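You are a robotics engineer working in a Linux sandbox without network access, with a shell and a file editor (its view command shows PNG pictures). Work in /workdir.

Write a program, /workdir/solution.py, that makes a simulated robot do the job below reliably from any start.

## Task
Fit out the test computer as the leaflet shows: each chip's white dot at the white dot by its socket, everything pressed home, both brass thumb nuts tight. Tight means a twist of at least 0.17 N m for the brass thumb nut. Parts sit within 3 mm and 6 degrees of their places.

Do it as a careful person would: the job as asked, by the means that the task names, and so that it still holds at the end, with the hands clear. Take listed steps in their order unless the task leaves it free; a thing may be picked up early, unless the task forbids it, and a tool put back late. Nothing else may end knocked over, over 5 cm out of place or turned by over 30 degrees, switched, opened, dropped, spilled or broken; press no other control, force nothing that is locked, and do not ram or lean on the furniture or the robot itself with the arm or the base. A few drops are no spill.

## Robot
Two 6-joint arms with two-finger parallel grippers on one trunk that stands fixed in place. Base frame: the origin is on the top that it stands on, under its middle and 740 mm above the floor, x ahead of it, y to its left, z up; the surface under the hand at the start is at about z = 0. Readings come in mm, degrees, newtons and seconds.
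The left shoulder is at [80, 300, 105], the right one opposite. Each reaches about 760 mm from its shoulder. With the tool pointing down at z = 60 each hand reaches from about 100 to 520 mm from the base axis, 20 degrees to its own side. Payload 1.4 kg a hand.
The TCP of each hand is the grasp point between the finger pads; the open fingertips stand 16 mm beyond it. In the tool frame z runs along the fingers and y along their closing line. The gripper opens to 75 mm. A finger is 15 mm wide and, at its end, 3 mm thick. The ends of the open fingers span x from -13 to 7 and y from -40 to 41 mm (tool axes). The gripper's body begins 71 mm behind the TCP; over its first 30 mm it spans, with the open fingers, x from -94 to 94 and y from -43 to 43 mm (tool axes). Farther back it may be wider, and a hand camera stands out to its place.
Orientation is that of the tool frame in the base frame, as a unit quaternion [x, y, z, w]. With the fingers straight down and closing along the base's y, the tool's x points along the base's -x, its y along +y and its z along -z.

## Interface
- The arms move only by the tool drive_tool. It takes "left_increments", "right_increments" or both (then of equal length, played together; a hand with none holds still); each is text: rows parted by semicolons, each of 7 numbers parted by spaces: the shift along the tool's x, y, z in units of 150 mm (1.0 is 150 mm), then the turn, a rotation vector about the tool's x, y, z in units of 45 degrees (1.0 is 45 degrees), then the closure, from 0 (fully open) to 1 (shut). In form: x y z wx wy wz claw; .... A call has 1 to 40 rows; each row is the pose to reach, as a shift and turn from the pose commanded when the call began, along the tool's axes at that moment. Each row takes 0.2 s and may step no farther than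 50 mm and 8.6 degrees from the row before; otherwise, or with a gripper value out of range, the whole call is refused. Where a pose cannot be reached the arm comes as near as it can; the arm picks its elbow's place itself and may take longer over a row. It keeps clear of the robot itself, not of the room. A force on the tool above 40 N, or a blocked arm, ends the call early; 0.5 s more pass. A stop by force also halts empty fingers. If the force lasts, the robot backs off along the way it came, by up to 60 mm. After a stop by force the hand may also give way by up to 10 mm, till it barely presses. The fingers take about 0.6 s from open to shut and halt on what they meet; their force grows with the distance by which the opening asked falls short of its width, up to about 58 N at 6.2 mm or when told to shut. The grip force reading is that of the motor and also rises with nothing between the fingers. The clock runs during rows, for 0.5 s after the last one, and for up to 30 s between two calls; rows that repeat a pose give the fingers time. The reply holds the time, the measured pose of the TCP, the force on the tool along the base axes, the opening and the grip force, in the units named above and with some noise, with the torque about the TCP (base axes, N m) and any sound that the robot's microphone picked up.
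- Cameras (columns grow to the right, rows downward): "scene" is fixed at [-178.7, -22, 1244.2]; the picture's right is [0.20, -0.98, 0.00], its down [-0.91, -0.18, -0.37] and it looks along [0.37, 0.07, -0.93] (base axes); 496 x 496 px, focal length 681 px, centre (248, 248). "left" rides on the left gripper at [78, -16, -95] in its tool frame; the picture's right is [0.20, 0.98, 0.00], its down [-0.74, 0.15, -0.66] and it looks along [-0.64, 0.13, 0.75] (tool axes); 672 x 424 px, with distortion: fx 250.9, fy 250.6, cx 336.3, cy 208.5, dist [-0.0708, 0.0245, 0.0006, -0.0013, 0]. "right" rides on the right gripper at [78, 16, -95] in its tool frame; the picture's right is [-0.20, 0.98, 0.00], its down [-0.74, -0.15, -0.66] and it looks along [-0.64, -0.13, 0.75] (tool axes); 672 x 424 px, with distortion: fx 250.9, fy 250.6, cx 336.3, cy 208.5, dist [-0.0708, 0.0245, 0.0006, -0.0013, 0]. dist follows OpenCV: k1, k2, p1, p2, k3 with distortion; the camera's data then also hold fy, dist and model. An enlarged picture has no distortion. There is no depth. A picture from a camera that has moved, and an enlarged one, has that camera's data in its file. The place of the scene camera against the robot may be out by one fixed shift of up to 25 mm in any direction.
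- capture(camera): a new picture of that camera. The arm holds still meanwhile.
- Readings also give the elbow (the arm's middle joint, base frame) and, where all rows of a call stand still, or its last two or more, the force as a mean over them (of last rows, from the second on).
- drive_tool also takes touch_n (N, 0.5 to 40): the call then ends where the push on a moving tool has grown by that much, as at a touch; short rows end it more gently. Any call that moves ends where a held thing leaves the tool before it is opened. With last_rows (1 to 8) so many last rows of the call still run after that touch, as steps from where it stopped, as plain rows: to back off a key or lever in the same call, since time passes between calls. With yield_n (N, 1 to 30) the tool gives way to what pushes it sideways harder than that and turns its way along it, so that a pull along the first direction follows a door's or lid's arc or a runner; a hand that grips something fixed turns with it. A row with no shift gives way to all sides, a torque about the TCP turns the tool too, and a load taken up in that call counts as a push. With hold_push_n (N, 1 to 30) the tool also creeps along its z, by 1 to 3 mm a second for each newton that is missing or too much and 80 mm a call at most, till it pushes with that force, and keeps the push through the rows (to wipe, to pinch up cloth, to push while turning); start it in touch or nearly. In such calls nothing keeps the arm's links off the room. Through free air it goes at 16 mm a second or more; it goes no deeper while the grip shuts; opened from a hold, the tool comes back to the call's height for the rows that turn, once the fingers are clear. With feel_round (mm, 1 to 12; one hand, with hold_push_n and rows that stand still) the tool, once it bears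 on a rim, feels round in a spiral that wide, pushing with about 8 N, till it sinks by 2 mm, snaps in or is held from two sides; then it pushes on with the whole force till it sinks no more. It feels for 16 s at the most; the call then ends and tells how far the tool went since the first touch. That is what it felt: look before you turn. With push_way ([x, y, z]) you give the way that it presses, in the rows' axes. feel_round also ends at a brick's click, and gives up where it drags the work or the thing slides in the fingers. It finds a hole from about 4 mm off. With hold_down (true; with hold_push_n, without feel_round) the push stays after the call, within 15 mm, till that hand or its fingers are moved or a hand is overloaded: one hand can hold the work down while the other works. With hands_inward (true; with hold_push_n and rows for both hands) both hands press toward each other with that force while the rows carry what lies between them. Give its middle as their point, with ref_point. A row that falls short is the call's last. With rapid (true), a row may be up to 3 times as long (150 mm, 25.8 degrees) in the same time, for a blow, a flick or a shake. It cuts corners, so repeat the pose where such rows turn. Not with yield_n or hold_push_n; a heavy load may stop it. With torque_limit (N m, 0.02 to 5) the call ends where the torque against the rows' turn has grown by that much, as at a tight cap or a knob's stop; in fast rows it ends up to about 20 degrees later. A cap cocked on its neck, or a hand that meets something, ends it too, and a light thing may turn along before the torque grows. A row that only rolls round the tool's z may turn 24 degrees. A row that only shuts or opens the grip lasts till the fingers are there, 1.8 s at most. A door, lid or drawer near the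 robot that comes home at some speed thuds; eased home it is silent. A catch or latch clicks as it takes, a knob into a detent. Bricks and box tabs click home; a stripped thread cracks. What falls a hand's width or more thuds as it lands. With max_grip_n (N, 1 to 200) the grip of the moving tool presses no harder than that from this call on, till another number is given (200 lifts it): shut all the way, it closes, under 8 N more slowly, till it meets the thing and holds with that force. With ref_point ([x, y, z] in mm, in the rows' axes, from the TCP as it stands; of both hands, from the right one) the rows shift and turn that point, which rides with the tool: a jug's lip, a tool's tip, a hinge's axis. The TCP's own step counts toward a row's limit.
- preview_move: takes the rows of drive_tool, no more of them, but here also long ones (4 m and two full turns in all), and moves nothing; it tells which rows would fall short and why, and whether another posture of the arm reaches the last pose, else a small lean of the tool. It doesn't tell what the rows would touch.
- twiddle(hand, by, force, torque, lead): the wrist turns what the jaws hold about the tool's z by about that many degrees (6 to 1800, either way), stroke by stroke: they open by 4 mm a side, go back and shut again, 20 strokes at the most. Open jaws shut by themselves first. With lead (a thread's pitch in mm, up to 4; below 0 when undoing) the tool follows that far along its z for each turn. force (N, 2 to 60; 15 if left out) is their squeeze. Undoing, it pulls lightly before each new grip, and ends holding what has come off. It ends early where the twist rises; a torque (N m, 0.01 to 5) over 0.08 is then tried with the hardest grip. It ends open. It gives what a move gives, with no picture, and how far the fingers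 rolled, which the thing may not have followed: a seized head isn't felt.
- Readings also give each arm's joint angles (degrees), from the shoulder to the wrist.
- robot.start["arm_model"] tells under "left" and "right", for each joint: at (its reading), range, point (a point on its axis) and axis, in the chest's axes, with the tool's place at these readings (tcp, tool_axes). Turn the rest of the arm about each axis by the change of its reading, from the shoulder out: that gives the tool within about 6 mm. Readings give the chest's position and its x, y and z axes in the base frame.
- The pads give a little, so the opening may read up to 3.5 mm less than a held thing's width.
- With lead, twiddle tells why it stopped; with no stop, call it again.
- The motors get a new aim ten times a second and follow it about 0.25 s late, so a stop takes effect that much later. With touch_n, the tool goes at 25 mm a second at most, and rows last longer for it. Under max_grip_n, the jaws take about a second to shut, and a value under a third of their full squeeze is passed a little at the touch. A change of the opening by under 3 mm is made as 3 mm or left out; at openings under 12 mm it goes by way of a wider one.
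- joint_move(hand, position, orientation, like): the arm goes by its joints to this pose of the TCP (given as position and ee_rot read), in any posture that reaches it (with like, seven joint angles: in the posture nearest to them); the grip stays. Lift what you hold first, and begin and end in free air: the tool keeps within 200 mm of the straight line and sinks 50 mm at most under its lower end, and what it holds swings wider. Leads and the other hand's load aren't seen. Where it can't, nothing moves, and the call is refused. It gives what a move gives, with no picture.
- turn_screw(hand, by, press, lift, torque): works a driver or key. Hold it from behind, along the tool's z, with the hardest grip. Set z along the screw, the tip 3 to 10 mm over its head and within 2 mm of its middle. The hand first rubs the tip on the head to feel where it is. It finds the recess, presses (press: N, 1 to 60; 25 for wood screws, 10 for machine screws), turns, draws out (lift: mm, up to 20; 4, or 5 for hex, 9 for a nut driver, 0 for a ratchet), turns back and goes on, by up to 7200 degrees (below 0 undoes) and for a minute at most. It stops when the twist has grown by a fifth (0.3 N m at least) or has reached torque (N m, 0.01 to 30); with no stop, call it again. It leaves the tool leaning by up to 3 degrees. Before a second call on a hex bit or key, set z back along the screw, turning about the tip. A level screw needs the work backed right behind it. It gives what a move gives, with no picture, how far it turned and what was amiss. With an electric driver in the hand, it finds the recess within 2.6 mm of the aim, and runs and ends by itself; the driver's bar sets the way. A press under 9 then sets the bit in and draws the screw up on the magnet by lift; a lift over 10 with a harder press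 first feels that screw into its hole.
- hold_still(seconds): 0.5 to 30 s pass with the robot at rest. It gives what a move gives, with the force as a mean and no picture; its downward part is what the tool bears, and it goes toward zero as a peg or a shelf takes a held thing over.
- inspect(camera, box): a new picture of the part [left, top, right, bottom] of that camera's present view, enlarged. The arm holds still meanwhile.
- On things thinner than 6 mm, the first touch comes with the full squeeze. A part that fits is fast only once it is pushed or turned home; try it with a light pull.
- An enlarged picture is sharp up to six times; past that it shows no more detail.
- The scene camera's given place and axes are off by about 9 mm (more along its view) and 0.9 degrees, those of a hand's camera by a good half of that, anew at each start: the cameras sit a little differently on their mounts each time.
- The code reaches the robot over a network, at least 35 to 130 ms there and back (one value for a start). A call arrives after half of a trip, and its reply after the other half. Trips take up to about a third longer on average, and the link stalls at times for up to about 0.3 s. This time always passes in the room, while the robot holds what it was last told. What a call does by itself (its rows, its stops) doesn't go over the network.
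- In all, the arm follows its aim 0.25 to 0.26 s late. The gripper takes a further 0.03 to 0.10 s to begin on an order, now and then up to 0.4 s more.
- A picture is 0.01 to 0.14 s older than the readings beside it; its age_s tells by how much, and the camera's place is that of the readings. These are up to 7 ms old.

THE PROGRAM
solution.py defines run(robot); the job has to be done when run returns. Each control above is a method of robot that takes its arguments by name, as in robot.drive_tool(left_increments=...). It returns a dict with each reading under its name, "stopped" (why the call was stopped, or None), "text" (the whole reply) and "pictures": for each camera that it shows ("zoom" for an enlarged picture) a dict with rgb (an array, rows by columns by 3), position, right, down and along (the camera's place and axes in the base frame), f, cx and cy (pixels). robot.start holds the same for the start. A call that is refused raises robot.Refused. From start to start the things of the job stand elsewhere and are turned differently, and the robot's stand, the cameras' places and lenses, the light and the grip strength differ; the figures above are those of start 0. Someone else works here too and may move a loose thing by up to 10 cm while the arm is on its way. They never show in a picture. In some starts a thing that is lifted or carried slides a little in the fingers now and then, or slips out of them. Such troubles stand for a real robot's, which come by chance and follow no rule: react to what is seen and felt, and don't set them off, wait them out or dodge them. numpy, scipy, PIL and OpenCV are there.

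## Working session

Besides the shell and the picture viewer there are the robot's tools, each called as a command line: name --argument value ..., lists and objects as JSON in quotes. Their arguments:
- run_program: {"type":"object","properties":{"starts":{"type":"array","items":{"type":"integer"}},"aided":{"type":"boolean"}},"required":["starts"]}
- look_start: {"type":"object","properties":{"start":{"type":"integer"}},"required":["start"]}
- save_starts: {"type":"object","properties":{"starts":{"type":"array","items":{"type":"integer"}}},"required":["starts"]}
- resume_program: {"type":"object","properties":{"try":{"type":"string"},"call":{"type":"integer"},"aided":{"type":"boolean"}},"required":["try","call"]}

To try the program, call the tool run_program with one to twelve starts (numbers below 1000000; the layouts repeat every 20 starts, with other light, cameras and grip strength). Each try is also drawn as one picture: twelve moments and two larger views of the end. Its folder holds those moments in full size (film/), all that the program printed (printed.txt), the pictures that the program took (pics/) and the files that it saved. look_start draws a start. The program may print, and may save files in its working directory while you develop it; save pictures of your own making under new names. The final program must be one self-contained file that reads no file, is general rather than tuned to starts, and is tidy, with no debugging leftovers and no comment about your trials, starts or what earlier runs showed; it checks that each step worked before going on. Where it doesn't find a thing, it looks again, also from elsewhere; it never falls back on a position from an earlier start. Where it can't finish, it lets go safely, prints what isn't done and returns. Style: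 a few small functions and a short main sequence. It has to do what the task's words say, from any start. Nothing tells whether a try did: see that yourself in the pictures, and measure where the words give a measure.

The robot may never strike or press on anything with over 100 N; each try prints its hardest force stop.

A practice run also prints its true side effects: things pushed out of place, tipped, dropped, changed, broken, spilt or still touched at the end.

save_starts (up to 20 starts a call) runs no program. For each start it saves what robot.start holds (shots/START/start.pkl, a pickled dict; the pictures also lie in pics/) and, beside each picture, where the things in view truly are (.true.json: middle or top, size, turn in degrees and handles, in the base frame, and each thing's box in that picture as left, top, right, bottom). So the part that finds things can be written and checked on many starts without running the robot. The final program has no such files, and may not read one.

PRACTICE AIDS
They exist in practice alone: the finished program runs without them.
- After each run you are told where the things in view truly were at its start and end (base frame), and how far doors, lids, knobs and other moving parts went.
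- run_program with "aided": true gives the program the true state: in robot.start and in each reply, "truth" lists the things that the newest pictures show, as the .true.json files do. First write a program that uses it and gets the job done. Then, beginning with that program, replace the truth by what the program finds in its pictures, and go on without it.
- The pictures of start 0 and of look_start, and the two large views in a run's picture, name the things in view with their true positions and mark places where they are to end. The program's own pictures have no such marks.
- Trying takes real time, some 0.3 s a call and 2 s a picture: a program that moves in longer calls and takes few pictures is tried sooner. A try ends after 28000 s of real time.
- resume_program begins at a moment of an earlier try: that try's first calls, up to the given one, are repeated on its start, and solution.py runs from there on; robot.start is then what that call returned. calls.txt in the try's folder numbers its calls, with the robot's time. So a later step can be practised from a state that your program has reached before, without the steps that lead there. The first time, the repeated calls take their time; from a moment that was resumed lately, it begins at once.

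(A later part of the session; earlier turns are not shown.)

```bash
cd /workdir && cat src/e_plan.py src/f_cell.py
```

```text
# ---------------------------------------------------------------- keeping clear

MARGINS = np.array([1, 4, 12, 42])
MAP_CORNER, MAP_SIZE = np.array([-300, -700]), (1100, 1700)
TUCKED = (-20, 85, 70)
PARKED = np.array([0, *TUCKED, 90, 0.0])
SHOWING, WATCHING = np.array([42, 15, 70, 80, 90, 0.0]), np.array([-45, -20, 85, 78, 90, 0.0])    # for the left arm to show, the right to watch
TIP_SKIN = {side: skin(finger(side)[:1], 2) for side in (-1, 1)}
FINGER_SKIN = {side: skin([(np.concatenate([corners for corners, _ in finger(side)[1:]]), BLACK)], 7) for side in (-1, 1)}
BODY_SKIN = skin(PALM + WRIST, 8)
# The left hand's core and one of its fingers, as the robot itself keeps them off its bases and arms.
CORE_SKIN = skin([box(71, -19, -117, -84, 27, 8, BLACK), box(-46, 0, -90, -74, 82, 63, BLACK)], 20)
JAW_SKIN = skin([box(-42, 8, -67, -51, 83, 15, BLACK), box(-18, 1.5, -27, -8, 32, 3, BLACK)], 20)


class Relief:
    """The height of whatever stands on the table, widened by each of the margins."""

    def __init__(self, things):
        solids = [carry(thing.pose, corners) for thing in things for corners in thing.shape.corners]
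        heights = np.zeros(MAP_SIZE, np.float32)
        for corners in sorted(solids, key=lambda corners: corners[:, 2].max()):
            outline = cv2.convexHull(np.rint(16 * (corners[:, :2] - MAP_CORNER)[:, ::-1]).astype(np.int32))
            cv2.fillConvexPoly(heights, outline, corners[:, 2].max(), shift=4)
        self.maps = np.array([cv2.dilate(heights, np.ones((2 * m - 1,) * 2, np.uint8)) + m - 1 for m in MARGINS])

    def intrusion(self, points, level):
        """How deep the deepest of each set of points lies within the margin of that level."""
        x, y = np.moveaxis(np.clip(np.rint(points[..., :2] - MAP_CORNER).astype(int), 0, np.subtract(MAP_SIZE, 1)), -1, 0)
        return np.maximum(self.maps[level, x, y] - points[..., 2], 0).max(-1)


def distance(points, a, b):
    """From the nearest of each set of points to the line from a to b."""
    share = np.clip(((points - a) * (b - a)).sum(-1) / ((b - a) ** 2).sum(-1), 0, 1)
    return norm(points - a - share[..., None] * (b - a), axis=-1).min(-1)


def placed(tools, points):
    return points @ tools[:, :3, :3].transpose(0, 2, 1) + tools[:, None, :3, 3]


def elbow_room(arm, joints, opening):
    """For each set of true joint angles: by how much the hand stays off the bases and its own upper arm, truly and as read."""
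    jaw, both = JAW_SKIN + (0, opening / 2, 0), np.r_[joints, joints - arm.offsets]
    hand = placed(arm.forward(both), np.r_[CORE_SKIN, jaw, jaw * (1, -1, 1)] * (1, np.sign(arm.foot.imag), 1))
    ground = arm.foot + 22 * np.exp(-1j * np.radians(both[:, :1]))
    shoulder = np.stack([ground.real, ground.imag, np.full(ground.shape, SHOULDER[1])], -1)
    room = [norm(np.maximum(abs(abs(hand) - (58, 300, 0)) - (39, 102, 61), 0), axis=2).min(1) - 7,
            norm(hand - shoulder, axis=2).min(1) - 54, distance(hand, shoulder, arm.links(both)[0][:, None]) - 38]
    return np.reshape(room, (6, -1)).min(0)


def intrusion(arm, joints, relief, opening, load=None, wide=False):
    """For each set of true joint angles: how deep hand, load or arm reach into the relief, or into the room
    that is kept round this arm and round the other one, which is parked. Fingertips and load count five times."""
    tools, (elbow, wrist, centre, motor) = arm.forward(joints), arm.links(joints)
    tips, rest = (np.concatenate([part[side] + (0, side * opening / 2, 0) for side in (-1, 1)]) for part in (TIP_SKIN, FINGER_SKIN))
    fine, hand = placed(tools, tips if load is None else np.r_[tips, load]), placed(tools, np.r_[rest, BODY_SKIN])
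    bones = np.stack([elbow + (0, 33, 0), *np.linspace(elbow, wrist, 5), centre, motor], 1)
    depths = [5 * relief.intrusion(fine, np.where(wide, 2, 0)[..., None]), relief.intrusion(hand, np.where(wide, 2, 1)[..., None]),
              relief.intrusion(bones, 3), np.where(wide, 12, 1) - elbow_room(arm, joints, opening)]
    other = np.array([*[(arm.foot.real, arm.foot.imag, z) for z in (0, SHOULDER[1])], *arm.links(PARKED)[:3],
                      *carry(arm.forward(PARKED), [(40, 0, -100), (0, 0, 0)])]) * (1, -1, 1)
    for a, b in zip(other, other[1:]):
        depths += [78 - distance(hand[:, ::12], a, b), 120 - distance(bones, a, b)]
    return np.max(depths, 0)


def lifted(arm, tools, height):
    """Tool poses raised by this height; close to the arm's base they also draw away from it, between the fingers."""
    out, along = (tools[..., :3, 3] - (arm.foot.real, arm.foot.imag, 0)) * (1, 1, 0), np.cross(tools[..., :3, 1], (0, 0, 1))
    radius, moved = norm(out, axis=-1), np.array(tools)
    moved[..., :3, 3] += height * (along * ((along * out).sum(-1) / radius * np.clip((150 - radius) / 40, 0, 1))[..., None] + (0, 0, 1))
    return moved


def above(arm, joints, height):
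    """The posture that lifts the tool by this height, as nearly as the joints allow."""
    higher = arm.inverse(lifted(arm, arm.forward(joints), height))
    higher = np.where(np.isnan(higher).any(-1, keepdims=True), joints - (0, height / 8, 0, 0, 0, 0), higher)
    return np.clip(higher, arm.limits[:, 0] + arm.offsets + 2, arm.limits[:, 1] + arm.offsets - 2)


def detours(arm, joints):
    """Ways out from a posture, each a list of stops: straight up, then folded back, swung aside or tucked in high."""
    ways = []
    for higher in [joints] + [above(arm, joints, height) for height in (25, 60, 110)]:
        ways += [[higher], [higher, higher - (0, 12, 0, 0, 0, 0)], [higher, np.r_[joints[0], TUCKED, joints[4:]]]]
    aside = [[higher, higher + (swing, 0, 0, 0, 0, 0), np.r_[joints[0] + swing, TUCKED, joints[4:]]] for swing in (-25, 25)]
    return ways + aside + [[higher, np.r_[joints[0], TUCKED, 90, 0]]]


def route(arm, goal, relief, load=None):
    """Stops, as true joint angles, on a clear way to the goal."""
    start, opening = arm.joints + arm.offsets, max(arm.width, arm.opening)
    ends = arm.forward(np.array([start, goal]))[:, :3, 3]

    @functools.cache
    def fault(a, b):
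        joints = np.linspace(a, b, int(abs(np.subtract(b, a) * (1, 1, 1, 0.6, 0.5, 0.4)).max() / 1.5) + 2)
        away = norm(arm.forward(joints)[:, None, :3, 3] - ends, axis=2).min(1)
        near = np.minimum(intrusion(arm, joints, relief, opening, load, away > 45), 4)[away > 6].sum()
        return near and near / 20 + np.minimum(intrusion(arm, joints, relief, opening, load), 4)[away > 6].sum()

    ways = [[start, *out, *back[::-1], goal] for out in detours(arm, start) for back in detours(arm, goal)]
    least, best = 8 + 8 * min(intrusion(arm, start[None], relief, arm.width, load)[0], 4), None
    for way in sorted(ways, key=lambda way: abs(np.diff(way, axis=0))[:, :4].max(1).sum()):
        legs = [(tuple(a), tuple(b)) for a, b in zip(way, way[1:]) if abs(b - a).max() > 1e-6]
        if all(total < least for total in itertools.accumulate(fault(*leg) for leg in legs)):
            least, best = sum(fault(*leg) for leg in legs), [np.array(b) for _, b in legs]
            if least == 0:
                break
    if best is None:
        raise Trouble("there is no clear way")
    return best or [goal]


def viewpoints(arm, target, distances, relief):
    """True joint angles from which the camera sees the target above the fingers, and its lines of sight."""
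    sight, tools = arm.mount[:3, :3] @ (0, -0.243, 0.97), []
    for bearing, dip, bank, reach in itertools.product(range(0, 360, 20), (40, 55, 70, 85), (-20, 0, 20), distances):
        tool = flat(0, 0, 0, bearing) @ pose(turn=(bank, 0, 0)) @ pose(turn=(0, 180 + dip - 63, 0))
        tool[:3, 3] = target - tool[:3, :3] @ (arm.mount[:3, 3] + reach * sight)
        tools.append(tool)
    joints = arm.inverse(np.array(tools))
    rows = np.flatnonzero(arm.slack(joints) > 4)
    rows = rows[intrusion(arm, joints[rows], relief, OPENING, wide=True) == 0] if len(rows) else rows
    return joints[rows], np.array(tools)[rows, :3, :3] @ sight


def back_off(arm, height):
    arm.drive(arm.sweep([above(arm, arm.inverse(arm.told), height)], 4))


# ---------------------------------------------------------------- the cell

def corners_of(thing, margin=0.0):
    low, high = thing.shape.bounds[:, 0].min(0) - margin, thing.shape.bounds[:, 1].max(0) + margin
    return carry(thing.pose, list(itertools.product(*zip(low, high))))


def within(part, thing, margin):
    """Which points of the part lie in the box round the thing, widened by this margin."""
    points, bounds = carry(inv(thing.pose) @ part.pose, part.kind.skin), thing.shape.bounds
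    return np.all((points > bounds[:, 0].min(0) - margin) & (points < bounds[:, 1].max(0) + margin), axis=1)


def table_tint(picture, board):
    """The colour cast of a picture, from the table round the board."""
    around = [(u, v, 0) for u in range(-380, 381, 20) for v in range(-300, 191, 20) if abs(u) > 135 or abs(v) > 115]
    pixels = picture.pixels(carry(board, around))
    colours = picture.sample(pixels[None])[0][picture.holds(pixels)]
    like = likeness(colours, TABLE)
    tint = np.median(np.exp(colours[like >= np.median(like)]) - DARK, axis=0) / TABLE[:3]
    return tint / tint.mean()


def find_board(picture, others, middle, span, doubt):
    """The board's pose as this picture has it, and the score of that."""
    best = 0.0, None
    for _, place in itertools.islice(spot(picture, BOARD, flat(*middle, 0, -90), span, 4, 30), 3):
        found = fit(picture, [Thing(BOARD, place)], others, doubt, tries=10, enough=0.65)
        best = max(best, (found.score, found.motion @ place), key=lambda pair: pair[0])
        if best[0] > 0.6:
            break
    return best


class Cell:
    """The two arms and all that is known of the things on the table."""

    def __init__(self, robot):
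        self.robot, self.arms = robot, [Arm(robot, side) for side in ("left", "right")]
        self.board, self.holders, self.parts, self.sightings = Thing(BOARD, None), [], [], []
        self.searched, self.active, self.setbacks, self.chance = set(), self.arms[0], 0, np.random.default_rng(0)
        self.scene, self.bound_for, self.misses = Picture(robot.start["pictures"]["scene"]), None, []

    def things(self, *without):
        return [thing for thing in [self.board, *self.holders, *self.parts] if thing.pose is not None and thing not in without]

    def relief(self, *without):
        """What the arms have to keep clear of, with room for tray and rack as long as they have not been found."""
        fixed = [Thing(ROOM, self.board.pose), Thing(STANDS, np.eye(4))] + [Thing(CLUTTER, self.board.pose)] * (len(self.holders) < 2)
        return Relief(self.things(self.active.held, *without) + fixed)

    def shift(self, thing, motion):
        """Moves a thing on the table, with the parts that are in it, by the level share of this motion."""
        moved = motion @ thing.pose
        motion = flat(*moved[:2, 3], thing.pose[2, 3], heading(motion[:, 0])) @ pose(-thing.pose[:3, 3])
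        for part in self.contents(thing):
            part.pose, part.seen_from = motion @ part.pose, None if part.seen_from is None else carry(motion, part.seen_from)
        thing.pose = motion @ thing.pose
        return motion

    def contents(self, thing):
        """The parts that stand in a thing, or lie on or against it."""
        return [part for part in self.parts if part.holder is thing or (
            part.holder is None and part is not thing and part.in_hand is None and within(part, thing, 4).any())]

    def travel(self, arm, joints):
        load = None if arm.held is None else carry(arm.held.in_hand, arm.held.kind.skin)
        stops = route(arm, reachable(joints), self.relief(), load)
        arm.drift = np.eye(4)
        if not arm.drive(arm.sweep([stop - arm.offsets for stop in stops])) or norm(gap(arm.tool, arm.forward(joints))[:3]) > 25:
            raise Trouble("the arm was stopped on its way")

    def try_travel(self, arm, joints):
        with contextlib.suppress(Trouble):
            self.travel(arm, joints)
            return True
        return False

    def look_elsewhere(self, arm, point, along, distances=(200, 260)):
        """Takes the camera to some other place nearby from which it sees this point, if it can along this line."""
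        joints, sights = viewpoints(arm, point, distances, self.relief())
        away = norm(joints - arm.joints, axis=1)
        order = np.argsort(away / 100 + 3 * (away < 20) - 2 * abs(sights @ along) + self.chance.random(len(joints)) / 2)
        any(self.try_travel(arm, joints[k]) for k in order[:3])

    def other(self, arm):
        return self.arms[arm is self.arms[0]]

    def take_up(self, arm):
        """Gets the other arm out of this one's way."""
        self.park(self.other(arm))
        self.active = arm

    def park(self, arm):
        if abs(arm.joints + arm.offsets - PARKED).max() > 6:
            self.travel(arm, PARKED)

    def calibrate(self, arm):
        """Looks at the board and the fingers in many postures, and solves for joint offsets and camera mount."""
        self.take_up(arm)
        targets = carry(self.board.pose, [(u, v, PCB) for u, v in ((0, 0), (-60, -30), (60, -30), (40, 40))])
        relief = self.relief()
        views = [viewpoints(arm, target, (190, 250, 330), relief)[0] for target in targets]
        choices, taken, seen = np.concatenate(views), [], 0
        cameras = arm.forward(choices) @ arm.mount
        merit = cameras[:, 2, 3] - 2 * norm(np.cross(cameras[:, :3, 3] - targets[0], cameras[:, :3, :3] @ (0, -0.3, 0.95)), axis=1)
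        for _ in range(20):
            taken.append(choices[merit.argmax()])
            merit = norm((choices[:, None] - taken) * (1.5, 1, 1, 1, 1.5, 0.5), axis=2).min(1)
            if not self.try_travel(arm, taken[-1]):
                continue
            if seen < 4:
                arm.grip((OPENING, 45, 20, 60)[seen])
            if self.sight_board(arm, seen):
                seen += 1
                if seen <= 4:
                    self.sight_fingers(arm)
            if seen >= 9:
                arm.calibrated = True
                return
        raise Trouble(f"the {arm.side} camera does not find the board")

    def sight_board(self, arm, seen):
        picture = arm.look(corners_of(self.board, 10 if seen else 150))
        others = arm.hand(picture) + self.things(self.board)
        if seen:
            doubt = (8, 8, 8, 2, 2, 2) if seen < 4 else (3, 3, 3, 0.8, 0.8, 0.8)
            place = self.board.pose
        else:
            doubt, (_, place) = (3, 3, 3, 1, 1, 1), find_board(picture, others, self.board.pose[:2, 3], 220, (8, 8, 8, 2.5, 2.5, 4))
            if place is None:
                return False
        found = fit(picture, [Thing(BOARD, place)], others, doubt, picture.pose, tries=12, enough=0.65)
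        if found.score < 0.5 or found.count < 80:
            return False
        if not seen:
            arm.tint = table_tint(picture, found.motion @ place)
        self.add_sighting(arm, picture, found, place, (0.7, 0.7, 0.7, 0.2, 0.2, 0.2))
        return True

    def sight_fingers(self, arm):
        picture = arm.look(carry(arm.tool, list(itertools.product((7,), (-50, 50), (20, -35)))))
        *fingers, palm = arm.hand(picture)
        found = fit(picture, fingers, [palm] + self.things(), (4, 4, 4, 0.4, 0.4, 0.4), picture.pose, tries=10)
        if found.score > 0.55:
            self.add_sighting(arm, picture, found, palm.pose @ ROUNDING, (0.1, 0.1, 0.3, 0.02, 0.02, 0.1), False)

    def add_sighting(self, arm, picture, found, place, noise, of_board=True):
        spread = inv(found.weight + 1e-3 * np.eye(6)) + np.diag(np.square(noise))
        seen = inv(picture.pose) @ found.motion @ place
        self.sightings.append((arm, arm.joints, picture.given, inv(seen), np.linalg.cholesky(inv(spread)).T, of_board))
        self.solve()

    def solve(self):
        """The joint offsets, camera mounts and board pose that suit all sightings best."""
        def misses(values):
            rows = [values[:24] / np.tile([2] * 6 + [4] * 3 + [0.5] * 3, 2)]
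            for arm, own in zip(self.arms, values[:24].reshape(2, 12)):
                arm.offsets, arm.camera_error = own[:6], pose(own[6:9], own[9:])
            self.board.pose = flat(*values[24:26], 0, values[26])
            for arm, joints, given, seen, weight, of_board in self.sightings:
                read, true = arm.forward(np.array([joints, joints + arm.offsets]))
                expected = inv(true @ inv(read) @ given @ arm.camera_error) @ self.board.pose if of_board else inv(arm.mount)
                rows.append(weight @ gap(np.eye(4), expected @ seen))
            return np.concatenate(rows)

        now = [np.r_[arm.offsets, gap(np.eye(4), arm.camera_error)] for arm in self.arms]
        start = np.r_[now[0], now[1], self.board.pose[:2, 3], heading(self.board.pose[:, 0])]
        misses(least_squares(misses, start, loss="soft_l1", f_scale=2, ftol=1e-4, max_nfev=12).x)
```

```bash
cd /workdir && cat src/h_handle.py
```

```text
# ---------------------------------------------------------------- picking and carrying

MOST_SWING = 60


@functools.cache
def grips(kind, by_ends):
    """Tool poses, in the part's frame, that take it from above by its sides or by its ends; and a cost for each."""
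    tools, costs = [], []
    spots = [kind.middle] if by_ends else [(offset, kind.middle[1]) for offset in kind.offsets]
    tilts, bites = (0, -10, 10, 15, -20, 20, 24, 27, -30, 30, -38, -46), (kind.bite, (kind.bite + kind.height) / 2)
    for turn, tilt, (x, y), bite in itertools.product((0, 180), tilts, spots, bites[:1] if kind is LYING_FUSE else bites):
        tool = flat(0, 0, 0, turn + 90 * by_ends) @ pose(turn=(0, 180 + tilt, 0))
        pad, tips = carry(tool, (1 - 6 * np.clip(tilt / 25, -1, 1), 0, 16)), carry(tool, [(7, 0, 16), (-5, 0, 16)])
        tools.append(flat(x - pad[0], y - pad[1], bite - tips[:, 2].min()) @ tool)
        costs.append(abs(tilt) / (5 if kind is LYING_FUSE else 10) + abs(x) / 8 + 6 * (bite > kind.bite))
    return np.array(tools), np.array(costs)


def lean(in_fuse):
    """The angle from a fuse's axis to the tool's, about their closing line."""
    return np.degrees(np.arctan2(in_fuse[..., 0, 2], -in_fuse[..., 2, 2]))


def swung(in_fuse, angle):
    """The tool's pose in a fuse's frame once the fuse has been swung between the pads by this angle."""
    return FUSE_HEAD @ pose(turn=(0, angle, 0)) @ inv(FUSE_HEAD) @ in_fuse


def hurdle(arm, tools, relief, opening):
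    """For each row of tool poses: a cost for nearing things or the arm's limits; infinite where one of them can't be taken,
    or the first one can't be come at from above."""
    joints = arm.inverse(tools)
    slack = arm.slack(joints).min(1)
    cost = np.where(slack > 2, 8 / np.maximum(slack, 2) + np.maximum(60 - joints[:, 0, 2], 0) / 10, np.inf)
    for column in joints.transpose(1, 0, 2):
        rows = np.flatnonzero(np.isfinite(cost))
        if len(rows):
            depth = intrusion(arm, column[rows], relief, opening)
            cost[rows] += np.where(depth > 3, np.inf, 2 * depth) + np.maximum(6 - elbow_room(arm, column[rows], opening) / 3, 0) ** 2
    rows = np.flatnonzero(np.isfinite(cost))
    if len(rows):
        cost[rows[intrusion(arm, above(arm, joints[rows, 0], 65), relief, opening, wide=True) > 2]] = np.inf
    return cost


@dataclass
class Move:
    """A part's pose, as turned to suit the grip, and the pose to which that arm can carry it; the tool's pose on each."""
    cost: float
    arm: Arm
    part: Part
    width: float
    start: np.ndarray
    grip: np.ndarray
    goal: np.ndarray
    hold: np.ndarray
    direct: bool = False


def descent(arm, tools):
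    return np.stack([lifted(arm, tools, height) for height in (0, 12, 24)], -3)


def takings(arm, relief, part, skew):
    """Tool poses that take a part with the pads at this skew to its sides, its width between them, and the cost of each
    with the part either way round. The pads turn it till its sides or its ends lie against them."""
    by_ends, middle = skew > 45, flat(*part.kind.middle)
    takes = middle @ flat(0, 0, 0, skew - 90 * by_ends) @ inv(middle) @ grips(part.kind, by_ends)[0]
    width = abs(flat(0, 0, 0, skew)[:2, 1]) @ (part.kind.length, part.kind.width)
    costs = np.array([hurdle(arm, descent(arm, part.pose @ flat(0, 0, 0, turn) @ takes), relief, width + 10) for turn in part.kind.turns])
    return takes, width, costs + (3 * by_ends + abs(skew - 90 * by_ends) / 5 if width < OPENING - 15 else np.inf)


def wipe(cell, arm, relief, in_fuse, angle):
    """Where a held fuse can be swung by this angle, or by as much of it as will go at once: the cost,
    the pose of the fuse against a post, its way from there, and the tool's pose on it."""
    angle = np.clip(angle, -MOST_SWING, MOST_SWING)
    side, reach, hold = np.sign(angle), FUSE_HEAD[2, 3] * abs(np.sin(np.radians(angle))), swung(in_fuse, angle)
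    way = np.array([flat(side * away, 0, height) for away, height in ((reach + 8, -12), (reach + 4, -21), (0, 0), (12, 10))])
    walls = np.array([cell.board.pose @ flat(*post, 56, yaw) @ flat(side * 6.9, 0) for post in POSTS for yaw in range(30, 360, 60)])
    costs = hurdle(arm, walls[:, None] @ way @ hold, relief, FUSE.width)
    return costs.min(), walls[costs.argmin()], way, hold


def awkward(cell, part):
    """A cost for taking a part where that has failed before, or a fuse that lies aslant."""
    return 8 * sum(norm(miss - part.pose[:3, 3]) < 12 for miss in cell.misses) + 15 * (part.kind is LYING_FUSE and part.pose[2, 2] < 0.98)


def plan(cell, arm, relief, part, goal, kind=None, skew=0):
    """The best way for this arm to carry a part to a goal: a seat for that kind, else a place on the table."""
    (takes, width, taking), (puts, costs) = takings(arm, relief, part, skew), grips(part.kind, skew > 45)
    way = [flat(0, 0, height) for height in ((0, kind.depth + 3, kind.depth + 14) if kind else (0, 12, 24))]
    way += [flat(0, 0, kind.depth, -turn) for turn in (50, 100) if kind is NUT]
    way += [pose(turn=(0, tilt, 0)) for tilt in (-5, 5) if kind is FUSE and not skew]
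    if kind is FUSE and part.kind is LYING_FUSE:
        rows, tilts = np.transpose(list(itertools.product(range(len(costs)), range(-30, 31, 10))))
        takes, taking, swings = takes[rows], taking[:, rows], lean(inv(LIE) @ takes[rows]) - tilts
        puts = np.array([swung(inv(LIE) @ take, swing) for take, swing in zip(takes, swings)])
        costs = np.where(abs(swings) < 110, costs[rows] + abs(swings) / 40 + abs(tilts) / 8, np.inf)
    goals = [goal @ flat(0, 0, 0, turn) for turn in (kind or part.kind).turns]
    putting = np.array([hurdle(arm, end @ np.array(way) @ puts[:, None], relief, width + 6) for end in goals])
    total = costs + taking.min(0) + 2 * putting.min(0) + awkward(cell, part) + 3 * cell.setbacks * cell.chance.random(len(costs))
    for row in np.argsort(total)[:np.isfinite(total).sum()] if kind is FUSE and part.kind is LYING_FUSE else ():
        if row == total.argmin():
            total[row] += wipe(cell, arm, relief, inv(LIE) @ takes[row], swings[row])[0] / 4
    best = total.argmin()
    start = part.pose @ flat(0, 0, 0, part.kind.turns[taking[:, best].argmin()])
    return Move(total[best], arm, part, width, start, takes[best], goals[putting[:, best].argmin()], puts[best], kind is not None)


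def cheapest(moves):
    return min(moves, key=lambda move: move.cost)


def free_places(cell, *arms):
    """Places on the table with room round them, those that suit these arms best first."""
    points = carry(cell.board.pose, AREA)
    points = points[(cell.relief().intrusion(points[:, None], 3) < MARGINS[3] + 1) & (points[:, 0] > 100)]
    stretch = np.max([abs(abs(points[:, 0] + 1j * points[:, 1] - arm.foot) - 340) for arm in arms], 0)
    return points[np.argsort(stretch)]


def resting_on(tool, point):
    """The tool's pose, shifted so that its shut fingertips rest on this point."""
    tips = carry(tool, list(itertools.product((7, -5), (-2.6, 2.6), (16,))))
    return pose(point - tips[tips[:, 2] < tips[:, 2].min() + 1].mean(0)) @ tool


def drags(cell, relief, part):
    """Moves that draw a loose part into the open under the shut fingertips, in a way that does not tip it."""
    kind, body, moves = part.kind, carry(part.pose, part.kind.skin), []
    top = carry(part.pose, (*kind.middle, kind.height - 0.5))
    tilts = np.array(list(itertools.product(range(0, 360, 15), (-20, 0, 20), (-38, -20, 0, 15, 30))))
    tools = np.array([resting_on(flat(0, 0, 0, yaw) @ pose(turn=(bank, 0, 0)) @ pose(turn=(0, 180 + tilt, 0)), top) for yaw, bank, tilt in tilts])
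    starts = [hurdle(arm, descent(arm, tools), relief, 0) + abs(tilts[:, 1:]).sum(1) / 15 for arm in cell.arms]
    for bearing, length in itertools.product(range(0, 360, 20), (35, 70)):
        shift = flat(0, 0, 0, bearing)[:3, 0] * length
        rubs = relief.intrusion(body + np.linspace(0, shift, 15)[:, None] + (0, 0, 1), 0)
        if rubs.max() > rubs[0] or any(2.2 * kind.height * abs(shift @ part.pose[:3, :2]) / length > (kind.length, kind.width)):
            continue
        goal = flat(*(part.pose[:2, 3] + shift[:2]), 0, heading(part.pose[:, 0]))
        after = min(takings(arm, relief, Part(kind, goal), 0)[2].min() for arm in cell.arms) + relief.intrusion(carry(goal, kind.skin), 2) / 4
        for arm, start in zip(cell.arms, starts):
            rows = np.argsort(start)[:30]
            costs = start[rows] + hurdle(arm, np.array([pose(shift * k / 3) for k in (1, 2, 3)]) @ tools[rows, None], relief, 0) / 2
            grip = inv(part.pose) @ tools[rows[costs.argmin()]]
            moves.append(Move(3 + costs.min() + min(after, 16) / 2, arm, part, 0, part.pose, grip, pose(shift) @ part.pose, grip))
    return moves


def relays(cell, relief, part, kind, seat):
    """Moves that take a part to a place on the table from which it can get to its seat."""
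    lifts = [(takings(arm, relief, part, skew)[2].min(), skew, arm)
             for arm in cell.arms for skew in ((0,) if kind is NUT else (0, -15, 15, -28, 28, -38, 38, 90, 75, 105, 60, 120))]
    lifts.sort(key=lambda lift: lift[0])
    moves = drags(cell, relief, part) if part.holder is None and lifts[0][0] + awkward(cell, part) > 8 else []
    for cost, skew, first in lifts[:4]:
        for second in cell.arms if np.isfinite(cost) else []:
            for place in free_places(cell, first, second)[:6]:
                options = [plan(cell, first, relief, part, flat(*place, yaw), None, skew) for yaw in range(0, 360 // len(part.kind.turns), 30)]
                for there in options:
                    if np.isfinite(there.cost):
                        there.cost += plan(cell, second, relief, Part(part.kind, there.goal), seat, kind).cost
                if np.isfinite(cheapest(options).cost):
                    return moves + options
    return moves


def choose(cell, kind, seat):
    """The move that brings a part of this kind to its seat, or else nearer to it."""
    parts = [part for part in cell.parts if fitted_as(part) is kind and part.holder is not cell.board]
    reliefs = {part: cell.relief(part) for part in [part for part in parts if within(part, Thing(kind.shape, seat), 2).any()] or parts}
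    moves = [plan(cell, arm, relief, part, seat, kind, 90 * (part.kind is FUSE)) for arm in cell.arms for part, relief in reliefs.items()]
    if moves and cheapest(moves).cost > 14 and kind not in (MEMORY, *CARDS):
        moves += [move for part, relief in reliefs.items() for move in relays(cell, relief, part, kind, seat)]
    if not moves:
        raise Trouble(f"no {kind.name} is in sight")
    if cheapest(moves).cost == np.inf:
        raise Lost(parts[cell.setbacks % len(parts)])
    return cheapest(moves)


def sight(cell, arm, anchor, points, doubt=(2, 2, 2, 0.6, 0.6, 0.6), least=0.45):
    """Looks at these points and learns from the anchor, a thing that stands still, where the tool truly is."""
    if arm.held:
        arm.held.pose = arm.tool @ arm.held.in_hand
        points = [*points, *corners_of(arm.held, 4)]
    picture = arm.look(points)
    body = [anchor] + [part for part in cell.parts if part.holder is anchor is cell.board]
    found = fit(picture, body, arm.hand(picture) + cell.things(*body), doubt, flat(*np.mean(points, 0)), 8, 0.65 if anchor is cell.board else 0.85)
    if found.score < least:
        raise Lost(anchor)
    arm.drift, picture.pose = inv(found.motion) @ arm.drift, inv(found.motion) @ picture.pose
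    return picture


def support(cell, part):
    """The holder or the board that a part rests in, else the part itself."""
    return part.holder or (cell.board if within(part, cell.board, 0).all() else part)


def see_part(cell, arm, part, doubt):
    anchor = support(cell, part)
    if anchor is part:
        return sight(cell, arm, part, corners_of(part, 2.5 * doubt), (doubt, doubt, 2, 0.6, 0.6, doubt), 0.4)
    picture = sight(cell, arm, anchor, corners_of(part, 15 + 15 * doubt), (doubt, doubt, 2, 0.6, 0.6, doubt / 2))
    if anchor.shape is RACK:
        part.pose = flat(*part.pose[:3, 3], heading(part.pose[:, 0]))    # held upright, it does not bind in its slot
        return
    play = PLAY[TRAY][1:] if anchor.shape is TRAY else (doubt / 2, 0.3, 1, 1, 2)
    found = fit(picture, [part], arm.hand(picture) + cell.things(part), (doubt, *play), tries=6)
    if found.score < 0.58:
        raise Lost(part)
    part.pose = found.motion @ part.pose


def between_pads(kind, in_hand):
    """The pose in the hand once the pads have centred and squared the part."""
    axis, squared, centre = in_hand[:3, abs(in_hand[1, :2]).argmax()], np.eye(4), (*kind.middle, kind.bite)
    squared[:3, :3] = Rotation.align_vectors([(0, np.sign(axis[1]), 0)], [axis])[0].as_matrix() @ in_hand[:3, :3]
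    squared[:3, 3] = carry(in_hand, centre) * (1, 0, 1) - carry(squared, centre)
    return squared


def see_held(cell, arm, picture):
    """The pose of the held part by this picture, allowing for a slide in the fingers."""
    part = arm.held
    part.pose = arm.tool @ part.in_hand
    others, pads = arm.hand(picture) + cell.things(part), arm.tool @ flat(0, 0, 12)
    firm = fit(picture, [part], others, (0.3, 0.7, 0.3, 1, 0.3, 1), pads, 4)
    slid = firm if part.kind in (FUSE, MEMORY, *CARDS) else fit(picture, [part], others, (2, 0.7, 2.5, 1, 5, 1), pads, 10, 0.9)
    if slid.score > firm.score + 0.15:
        log("SLID", firm.score, slid.score)
        part.in_hand, firm = inv(arm.tool) @ slid.motion @ part.pose, slid
    part.pose = firm.motion @ part.pose


def show_held(cell, arm, doubt=5):
    """Holds the part up to the other hand's camera, face on, to see how it sits between the fingers."""
    part, viewer, mirror = arm.held, cell.other(arm), (np.sign(arm.foot.imag), 1, 1, 1, 1, 1)
    cell.travel(arm, SHOWING * mirror + cell.chance.uniform(-3, 3, 6))
    part.pose, fingers, pads = arm.tool @ part.in_hand, arm.fingers(arm.tool), arm.tool @ flat(0, 0, 12)
    picture = viewer.glance(WATCHING * mirror, np.r_[corners_of(part, 12), carry(arm.tool, [(-60, 0, -55), (20, 0, -55)])])
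    others = [Thing(PALM_SHAPE, arm.tool)] + viewer.hand(picture) + cell.things(part)
    picture.pose = inv(fit(picture, [part] + fingers, others, (3, 3, 3, 0.7, 0.7, 0.7), pads, 10, 0.6).motion) @ picture.pose
    held = fit(picture, [part], fingers + others, (3, 0.1, 3, 0.1, doubt, 0.1), pads, 2 * doubt, 0.9)
    hand = fit(picture, fingers, [Thing(part.shape, held.motion @ part.pose)] + others, (2, 0.1, 2, 0.1, 1, 0.1), pads, 10, 0.9)
    log("SHOWN", held.score, hand.score, gap(inv(pads) @ part.pose, inv(hand.motion @ pads) @ held.motion @ part.pose))
    if min(held.score, hand.score) > 0.4:
        part.in_hand = inv(hand.motion @ arm.tool) @ held.motion @ part.pose


def approach(cell, move, opening):
    """Brings the hand by sight to just above its grip on the part. Tells the way up from there."""
    arm, part, grip = move.arm, move.part, move.grip
    part.pose = move.start
    cell.take_up(arm)
    arm.grip(opening)
    cell.travel(arm, above(arm, arm.inverse(part.pose @ grip), 60))
    see_part(cell, arm, part, 5)
    arm.drift = cell.shift(support(cell, part), inv(arm.drift)) @ arm.drift
    way = descent(arm, part.pose @ grip)
    rise = (way[1] - way[0])[:3, 3] / 12
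    arm.settle(way[1], tries=1)
    with contextlib.suppress(Lost):
        see_part(cell, arm, part, 1)
    arm.settle(pose(5 * rise) @ part.pose @ grip, within=0.8)
    return rise


def drag(cell, move):
    arm, shift = move.arm, (move.goal - move.start)[:3, 3]
    rise = approach(cell, move, 0)
    tools = [pose(shift * share) @ move.part.pose @ move.grip for share in np.linspace(0, 1, 15)]
    arm.slide(-6 * rise, 2)
    arm.follow(tools, 4)
    log("dragged", gap(tools[-1], arm.tool), arm.force, truth(move.part.kind.name.split()[-1]))
    back_off(arm, 40)
    look_for(cell, move.part, move.goal[:3, 3])


def stays(cell, arm, holder):
    """Whether a holder has stayed on the table as a part was lifted out of it."""
    picture, arm.held.pose = arm.look(corners_of(holder)), arm.tool @ arm.held.in_hand
    found = fit(picture, [holder], arm.hand(picture) + cell.things(holder), (2, 2, 2, 0.6, 0.6, 1), tries=4)
    return found.score > 0.5 and (found.motion @ holder.pose)[2, 3] < 8


def pick(cell, move):
    arm, part, grip = move.arm, move.part, move.grip
    way, relief = descent(arm, move.start @ grip)[None], cell.relief(part)
    cell.misses.append(move.start[:3, 3])
    rise = approach(cell, move, move.width + next((play - 4 for play in (32, 24) if hurdle(arm, way, relief, move.width + play)[0] < 2), 10))
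    arm.slide(-(7 if part.kind is LYING_FUSE else 5.5) * rise, 2)
    with contextlib.suppress(Lost):
        see_part(cell, arm, part, 1)
    if norm(gap(arm.tool, part.pose @ grip)[:3]) > 6:
        raise Trouble(f"the fingers do not get round the {part.kind.name}")
    arm.grip(0, 50)
    log("gripped", gap(between_pads(part.kind, inv(arm.tool) @ part.pose), inv(grip)), arm.width)
    if not 0.15 * move.width < arm.width < move.width + 3:
        raise Lost(part)
    cell.misses.pop()
    arm.held, arm.held_width, holder = part, arm.width, part.holder
    part.holder, part.in_hand = None, between_pads(part.kind, inv(arm.tool) @ part.pose)
    arm.slide(24 * rise)
    if holder and not stays(cell, arm, holder):
        arm.slide(-26 * rise, 2)
        let_go(arm)
        part.holder = holder
        raise Lost(holder)


def let_go(arm):
    part, arm.held = arm.held, None
    part.pose, part.grip, part.in_hand = arm.tool @ part.in_hand, inv(part.in_hand), None
    arm.grip(arm.width + 12)


def put_down(cell, arm, place):
    part = arm.held
    cell.travel(arm, arm.inverse(raised(place, 14) @ inv(part.in_hand)))
    arm.settle(raised(place, 7) @ inv(part.in_hand), tries=1)
    arm.slide((0, 0, -12), 2)
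    let_go(arm)
    part.pose = place
    back_off(arm, 40)
```

```bash
cd /workdir && cat src/i_seat.py src/j_main.py
```

```text
# ---------------------------------------------------------------- seating

NUDGES = [(0, 0), (0, 0), (0.9, 0), (-0.9, 0), (1.8, 0), (-1.8, 0), (0, 0.6), (0, -0.6)]


def see_board(cell, arm, seat):
    """An enlarged picture of a seat; where the board does not show well in it, a wider one."""
    def around(span):
        return carry(seat, list(itertools.product((-span, span), (10 - span, span - 10), (0, PCB - seat[2, 3]))))

    with contextlib.suppress(Lost):
        return sight(cell, arm, cell.board, around(40))
    sight(cell, arm, cell.board, around(120), (12, 12, 3, 1, 1, 4))
    return sight(cell, arm, cell.board, around(40), least=0.3)


def swing_fuse(cell, arm, angle):
    """Swings the held fuse between the pads: held lightly, it is wiped up along a post."""
    cost, wall, way, hold = wipe(cell, arm, cell.relief(), inv(arm.held.in_hand), angle)
    if cost == np.inf:
        raise Trouble("there is no room to stand the fuse up")
    cell.travel(arm, arm.inverse(wall @ way[0] @ hold))
    see_board(cell, arm, wall)
    arm.settle(wall @ way[1] @ hold, within=1)
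    arm.grip(0, 3)
    side, reach, aways = np.sign(angle), abs(way[1, 0, 3]) - 4, []
    for push in range(6, 45, 3):
        arm.follow([wall @ flat(side * (reach - push), 0, min(push - 24, 8)) @ hold])
        aways.append(side * (inv(wall) @ arm.tool @ inv(hold))[0, 3])
        log("wipe", push, (inv(wall) @ arm.tool @ inv(hold))[:3, 3], arm.force, arm.reply[arm.side + "_grasp_force"], arm.width, [t for t in truth("fuse") if t[1][0] > 30])
        if aways[-1] < 0.5 or sum(away < 2.5 for away in aways) > 2:
            break
    arm.grip(0, 50)
    arm.held.in_hand = inv(hold)
    arm.follow([wall @ way[3] @ hold])


def stand_up(cell, arm, tilt):
    """Turns a fuse that was picked up lying till it hangs upright from fingers with this tilt."""
    part = arm.held
    part.kind, part.in_hand = FUSE, part.in_hand @ LIE
    for attempt in range(5):
        show_held(cell, arm, 25 if attempt else 5)
        angle = lean(inv(part.in_hand)) - tilt
        log("stood", angle, tilt, [t for t in truth("fuse") if t[1][0] > 30])
        if abs(angle) < 6 + 2 * attempt:
            return
        swing_fuse(cell, arm, angle)
    raise Trouble("the fuse can't be stood up")


def hover(cell, arm, seat):
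    if arm.held.kind not in CHIPS:
        show_held(cell, arm)
    cell.travel(arm, arm.inverse(raised(seat, arm.held.kind.depth + 14) @ inv(arm.held.in_hand)))


def line_up(cell, arm, goal):
    """Brings the held part to this pose by sight."""
    part = arm.held
    for within in (0.7, 0.7, 0.8, 0.9, 1.1, 1.5, 2.5):
        see_held(cell, arm, see_board(cell, arm, goal))
        feet = corners_of(part)[::2]
        miss = carry(goal @ inv(part.pose), feet) - feet
        log("miss", gap(part.pose, goal), "in hand", gap(arm.tool @ part.in_hand, part.pose))
        if norm(miss * (1, 1, 0.25), axis=1).max() < within:
            return
        arm.settle(goal @ inv(part.pose) @ arm.tool, carry(inv(arm.tool), feet), 0.55, 4)
    raise Trouble(f"the {part.kind.name} can't be lined up")


def proud(part, seat):
    """How far the higher end of a part stands out of its seat."""
    ends = part.shape.bounds[0, :, :1] * (1, 0, 0)
    return carry(inv(seat) @ part.pose, ends)[:, 2].max()


def push_in(cell, arm, seat, force):
    """Lets the held part down and pushes. Tells whether it went in: it then sinks under the push, and is seen to be down."""
    part, kind = arm.held, arm.held.kind
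    arm.slide((0, 0, -proud(part, seat) - 2), 2)
    landed = arm.tool[2, 3]
    arm.press(force, part.in_hand[:3, 3])
    if kind.depth < 3:
        return True
    if landed - arm.tool[2, 3] > 1.5:
        arm.press(kind.push + 6, part.in_hand[:3, 3])
    sunk = landed - arm.tool[2, 3]
    see_held(cell, arm, see_board(cell, arm, seat))
    log("pushed", force, proud(part, seat), sunk, gap(seat, part.pose), arm.force)
    return proud(part, seat) < kind.home + 1.5 and (sunk > 0.45 * kind.depth or kind is BAR)


def insert(cell, arm, seat):
    """Puts the held part into its seat. Where it lands on the rim, it is tried a little beside, and a little harder."""
    kind = arm.held.kind
    for attempt, nudge in enumerate(NUDGES):
        hover(cell, arm, seat)
        line_up(cell, arm, pose(arm.tool[:3, :2] @ nudge) @ raised(seat, kind.depth + 4.5))
        if push_in(cell, arm, seat, kind.push + 4 * (attempt > 0)):
            return
        arm.slide((0, 0, kind.depth + 8))
    raise Trouble(f"the {kind.name} does not go in")


def start_nut(cell, arm, seat):
    """Sets the held nut on its stud and gives it a first turn, till it stays there under a light pull."""
    nut, yaws = arm.held, np.arange(0, -91, -7.5)
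    for nudge in (0, 0, 1.5, -1.5, 3, -3):
        hover(cell, arm, seat)
        line_up(cell, arm, seat @ flat(nudge, 0, NUT.depth + 4.5))
        tools = np.array([seat @ flat(nudge, 0, NUT.depth - 1, yaw) @ inv(nut.pose) @ arm.tool for yaw in yaws])
        arm.slide((0, 0, NUT.depth - 1 - proud(nut, seat)), 2)
        arm.follow(tools, 4)
        log("turned", gap(tools[-1], arm.tool), arm.force, truth("nut"))
        arm.follow(raised(tools[-1:], 11))
        see_held(cell, arm, see_board(cell, arm, seat))
        log("pushed", -4, proud(nut, seat), gap(seat, nut.pose), truth("nut"))
        if proud(nut, seat) < NUT.depth + 1:
            arm.follow(tools[-1:])
            return
        arm.follow(raised(tools[::-1], 11))
    raise Trouble("the thumb nut does not take")


def press_top(cell, arm, part, seat, force):
    """Presses on the middle of a part with the shut fingertips."""
    top = np.array([0, 0, part.kind.height + 5])
    tool = resting_on(part.grip, top)
    arm.grip(0, 30)
    if norm(gap(arm.tool, seat @ tool)[:3]) > 45:
        cell.travel(arm, arm.inverse(raised(seat @ tool, 20)))
        see_board(cell, arm, seat)
    arm.settle(seat @ tool, tries=2)
    arm.slide((0, 0, -9), 2)
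    arm.press(force, carry(inv(tool), top))
    arm.slide((0, 0, 30))


def see_seated(cell, arm, part, seat, doubt=(0.4, 0.4, 2, 1, 1, 0.4)):
    """Looks at a part that has been let go at its seat. Tells how well it shows there."""
    part.pose = seat
    picture = see_board(cell, arm, seat)
    found = fit(picture, [part], arm.hand(picture) + cell.things(part), doubt, tries=6)
    part.pose = found.motion @ seat
    log("seen at seat", found.score, proud(part, seat), gap(seat, part.pose))
    return found.score


def check_seated(cell, arm, part, seat):
    """How far a part stands out of its seat, as seen from two places; where these differ, a third one decides."""
    heights = []
    for _ in range(6):
        if see_seated(cell, arm, part, seat) > 0.4:
            heights.append(proud(part, seat))
        if len(heights) > 2 or len(heights) == 2 and np.ptp(heights) < 1:
            part.pose = raised(seat, np.clip(np.median(heights), 0, part.kind.depth))
            return np.median(heights)
        cell.look_elsewhere(arm, carry(seat, (0, 0, part.kind.height / 2)), seat[:3, 1])
    raise Lost(part)


def press_home(cell, arm, part, seat):
    arm.slide((0, 0, 25))
    for force in (28, 32) if part.kind in (*CHIPS, SINK) else (0,):
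        if force:
            press_top(cell, arm, part, seat, force)
        height = check_seated(cell, arm, part, seat)
        if height < 0.7:
            break
    if height > part.kind.home:
        raise Trouble(f"the {part.kind.name} is not home")


def tighten(arm, tools, idle):
    """Turns through these poses with the full grip, a little at a time. Tells whether the twist has risen enough."""
    arm.grip(0)
    twists = []
    for first in range(0, len(tools) - 2, 2):
        arm.follow(tools[first:first + 3], 1)
        twists.append(arm.twist - idle)
        log("tighten", first, twists[-1] > 0.24, idle, twists[-1], arm.width, arm.reply[arm.side + "_grasp_force"], gap(tools[first + 2], arm.tool), truth("nut"))
        if twists[-1] > 0.24 or sum(twist > 0.15 for twist in twists) > 2:
            return arm.width > 0.8 * NUT.width
    return False


def screw_on(cell, arm, nut, seat):
    """Runs a nut that is on its stud down with light strokes, and tightens it till the twist has risen in two grips."""
    def tools(angles, height):
        return np.array([seat @ flat(0, 0, height, yaw) @ nut.grip for yaw in angles])

    yaws, heights, idle, tight = np.arange(-202.5, 203, 7.5), [NUT.depth - 1.5], [], 0
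    free = np.isfinite(hurdle(arm, np.stack([tools(yaws, 0), tools(yaws, 8)], 1), cell.relief(nut), NUT.width + 11))
    stroke = yaws[(yaws > yaws[~free & (yaws < -90)].max(initial=-999)) & (yaws < yaws[~free & (yaws > 0)].min(initial=999))]
    log("stroke", stroke[0], stroke[-1])
    while tight < 2:
        if len(idle) > 4000 / np.ptp(stroke):
            raise Trouble("the thumb nut does not get tight")
        arm.follow(tools(stroke, heights[-1]))
        if see_seated(cell, arm, nut, raised(seat, heights[-1]), (0.3, 0.3, 1.5, 0.3, 0.3, 0.1)) < 0.25:
            raise Lost(nut)
        heights.append(max(proud(nut, seat), 0))
        arm.settle(tools(stroke[-1:], heights[-1])[0], tries=2)
        if len(idle) < 2 or 0.7 < heights[-1] < heights[-4:][0] - 0.4:
            arm.grip(0, 15)
            arm.follow(tools(stroke[::-1], heights[-1]), 1)
            log("ran", heights[-1], arm.width, arm.twist, truth("nut"))
        else:
            tight += tighten(arm, tools(stroke[::-1], heights[-1]), np.median(idle))
        idle.append(arm.twist)
        arm.grip(NUT.width + 11)
    arm.slide((0, 0, 25))


# ---------------------------------------------------------------- the job

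def set_up(cell):
    score, cell.board.pose = find_board(cell.scene, [], (300, 100), 450, (10, 10, 0.3, 0.1, 0.1, 4))
    if score < 0.2:
        cell.scene = Picture(cell.robot.capture(camera="scene")["pictures"]["scene"])
        score, cell.board.pose = find_board(cell.scene, [], (300, 100), 450, (10, 10, 0.3, 0.1, 0.1, 4))
    if cell.board.pose is None:
        raise Trouble("the board is not in sight")
    for arm in cell.arms:
        cell.calibrate(arm)
    cell.take_up(cell.arms[0])
    survey(cell, lambda: not missing(cell), cell.board.pose[:3, 3])


def fetch(cell, kind, place):
    """Gets a part of this kind into the hand that can seat it. Tells its place, as turned to suit the grip."""
    for _ in range(5):
        move = choose(cell, kind, cell.board.pose @ place)
        log("MOVE", kind.name, move.arm.side, move.direct, "grip" if move.width else "DRAG", move.cost, gap(np.eye(4), move.start), (move.goal - move.start)[:2, 3], "tilt", turn_of(flat(0, 0, 0, 90 - heading(move.grip[:, 1])) @ move.grip @ pose(turn=(0, 180, 0)))[1], move.grip[:3, 3])
        (pick if move.width else drag)(cell, move)
        if move.direct:
            if move.part.kind is LYING_FUSE:
                stand_up(cell, move.arm, lean(move.hold))
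            return inv(cell.board.pose) @ move.goal
        if move.width:
            put_down(cell, move.arm, move.goal)
    raise Trouble(f"the {kind.name} can't be brought to its seat")


def bring(cell, kind, place):
    """Has a part of this kind in hand: the one that is held, if it is bound for this place. Tells the arm, the part and its seat."""
    if cell.active.held and (cell.bound_for is None or norm(gap(cell.bound_for, place)[:3]) > 1):
        set_aside(cell, cell.active)
    if not cell.active.held:
        cell.bound_for = None
        cell.bound_for = fetch(cell, kind, place)
    return cell.active, cell.active.held, cell.board.pose @ cell.bound_for


def needs_regrip(cell, place):
    """Whether there is no room at this place for a hand that holds a fuse by its sides, and none stands ready to be taken by its faces."""
    seat, relief = cell.board.pose @ place, cell.relief()
    room = min(plan(cell, arm, relief, Part(FUSE, raised(seat, 20)), seat, FUSE).cost for arm in cell.arms)
    return room > 18 and not any(part.kind is FUSE for part in cell.parts)


def fit_part(cell, kind, place):
    arm, part, seat = bring(cell, kind, place)
    (start_nut if kind is NUT else insert)(cell, arm, seat)
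    let_go(arm)
    (screw_on if kind is NUT else press_home)(cell, arm, part, seat)
    part.holder = cell.board
    if norm(gap(seat, arm.drift @ seat)[:2]) > 5:
        arm.drift = cell.shift(cell.board, inv(arm.drift)) @ arm.drift
    return part


def set_aside(cell, arm):
    """Puts the held part down on the table. One that can't stand there is forgotten."""
    part, relief = arm.held, cell.relief()
    tipped = [pose(turn=(0, tip, 0)) for tip in ((-90, 90, -45, 45, 0) if part.kind is FUSE else (0,))]
    places = np.array([flat(*place, yaw) @ raised(tip, -carry(tip, part.kind.skin)[:, 2].min())
                       for place in free_places(cell, arm)[:20] for yaw in range(0, 360, 30) for tip in tipped])
    costs = hurdle(arm, np.array([raised(places, height) for height in (0, 14)]).swapaxes(0, 1) @ inv(part.in_hand), relief, arm.width + 12)
    put_down(cell, arm, places[costs.argmin()])
    if part.kind in (FUSE, MEMORY, *CARDS):
        cell.parts.remove(part)


def find_board_again(cell, arm):
    for _ in range(6):
        cell.look_elsewhere(arm, cell.board.pose[:3, 3], (0, 0, 1), (300, 380))
        picture = arm.look(corners_of(cell.board, 120))
        score, place = find_board(picture, arm.hand(picture), cell.board.pose[:2, 3], 220, (4, 4, 2, 0.6, 0.6, 4))
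        if score > 0.45:
            cell.shift(cell.board, place @ inv(cell.board.pose))
            return
    raise Trouble("the board is not in sight")


def recover(cell, trouble):
    """Backs off, frees the hand unless it is worth another try, and looks for whatever is no longer where it was."""
    arm, gone = cell.active, getattr(trouble, "thing", None)
    around = arm.tool[:3, 3]
    if not arm.held:
        arm.grip(max(arm.width, 12) + 10)
    back_off(arm, 25)
    if gone is cell.board:
        return find_board_again(cell, arm)
    if arm.held and arm.held.kind in (MEMORY, *CARDS):
        return
    if arm.held:
        set_aside(cell, arm)
    look_for(cell, gone, around)


def do_step(cell, kind, place):
    trouble = None
    for cell.setbacks in range(7):
        try:
            if trouble:
                recover(cell, trouble)
            if place is FUSE_PLACES[0] and needs_regrip(cell, place):
                fit_part(cell, kind, FUSE_PLACES[1]).holder = None
            return fit_part(cell, kind, place)
        except (Trouble, cell.robot.Refused) as caught:
            log("TROUBLE", repr(caught)[:80])
            trouble = caught
    raise Trouble(f"the {kind.name} can't be fitted ({trouble})")


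def stand_back(cell):
    arm = cell.active
    with contextlib.suppress(Trouble, cell.robot.Refused):
        if arm.held:
            set_aside(cell, arm)
    with contextlib.suppress(Trouble, cell.robot.Refused):
        arm.grip(max(arm.width, 30))
        cell.park(arm)


def run(robot):
    cell, left = Cell(robot), list(SEATS)
    try:
        set_up(cell)
        while left:
            do_step(cell, *left[0])
            left.pop(0)
        print("Done: every part is home and both thumb nuts are tight.")
    except (Trouble, robot.Refused) as trouble:
        print(f"Stopped: {trouble}. Not fitted: {', '.join(kind.name for kind, _ in left)}.")
    if cell.board.pose is not None:
        stand_back(cell)
```

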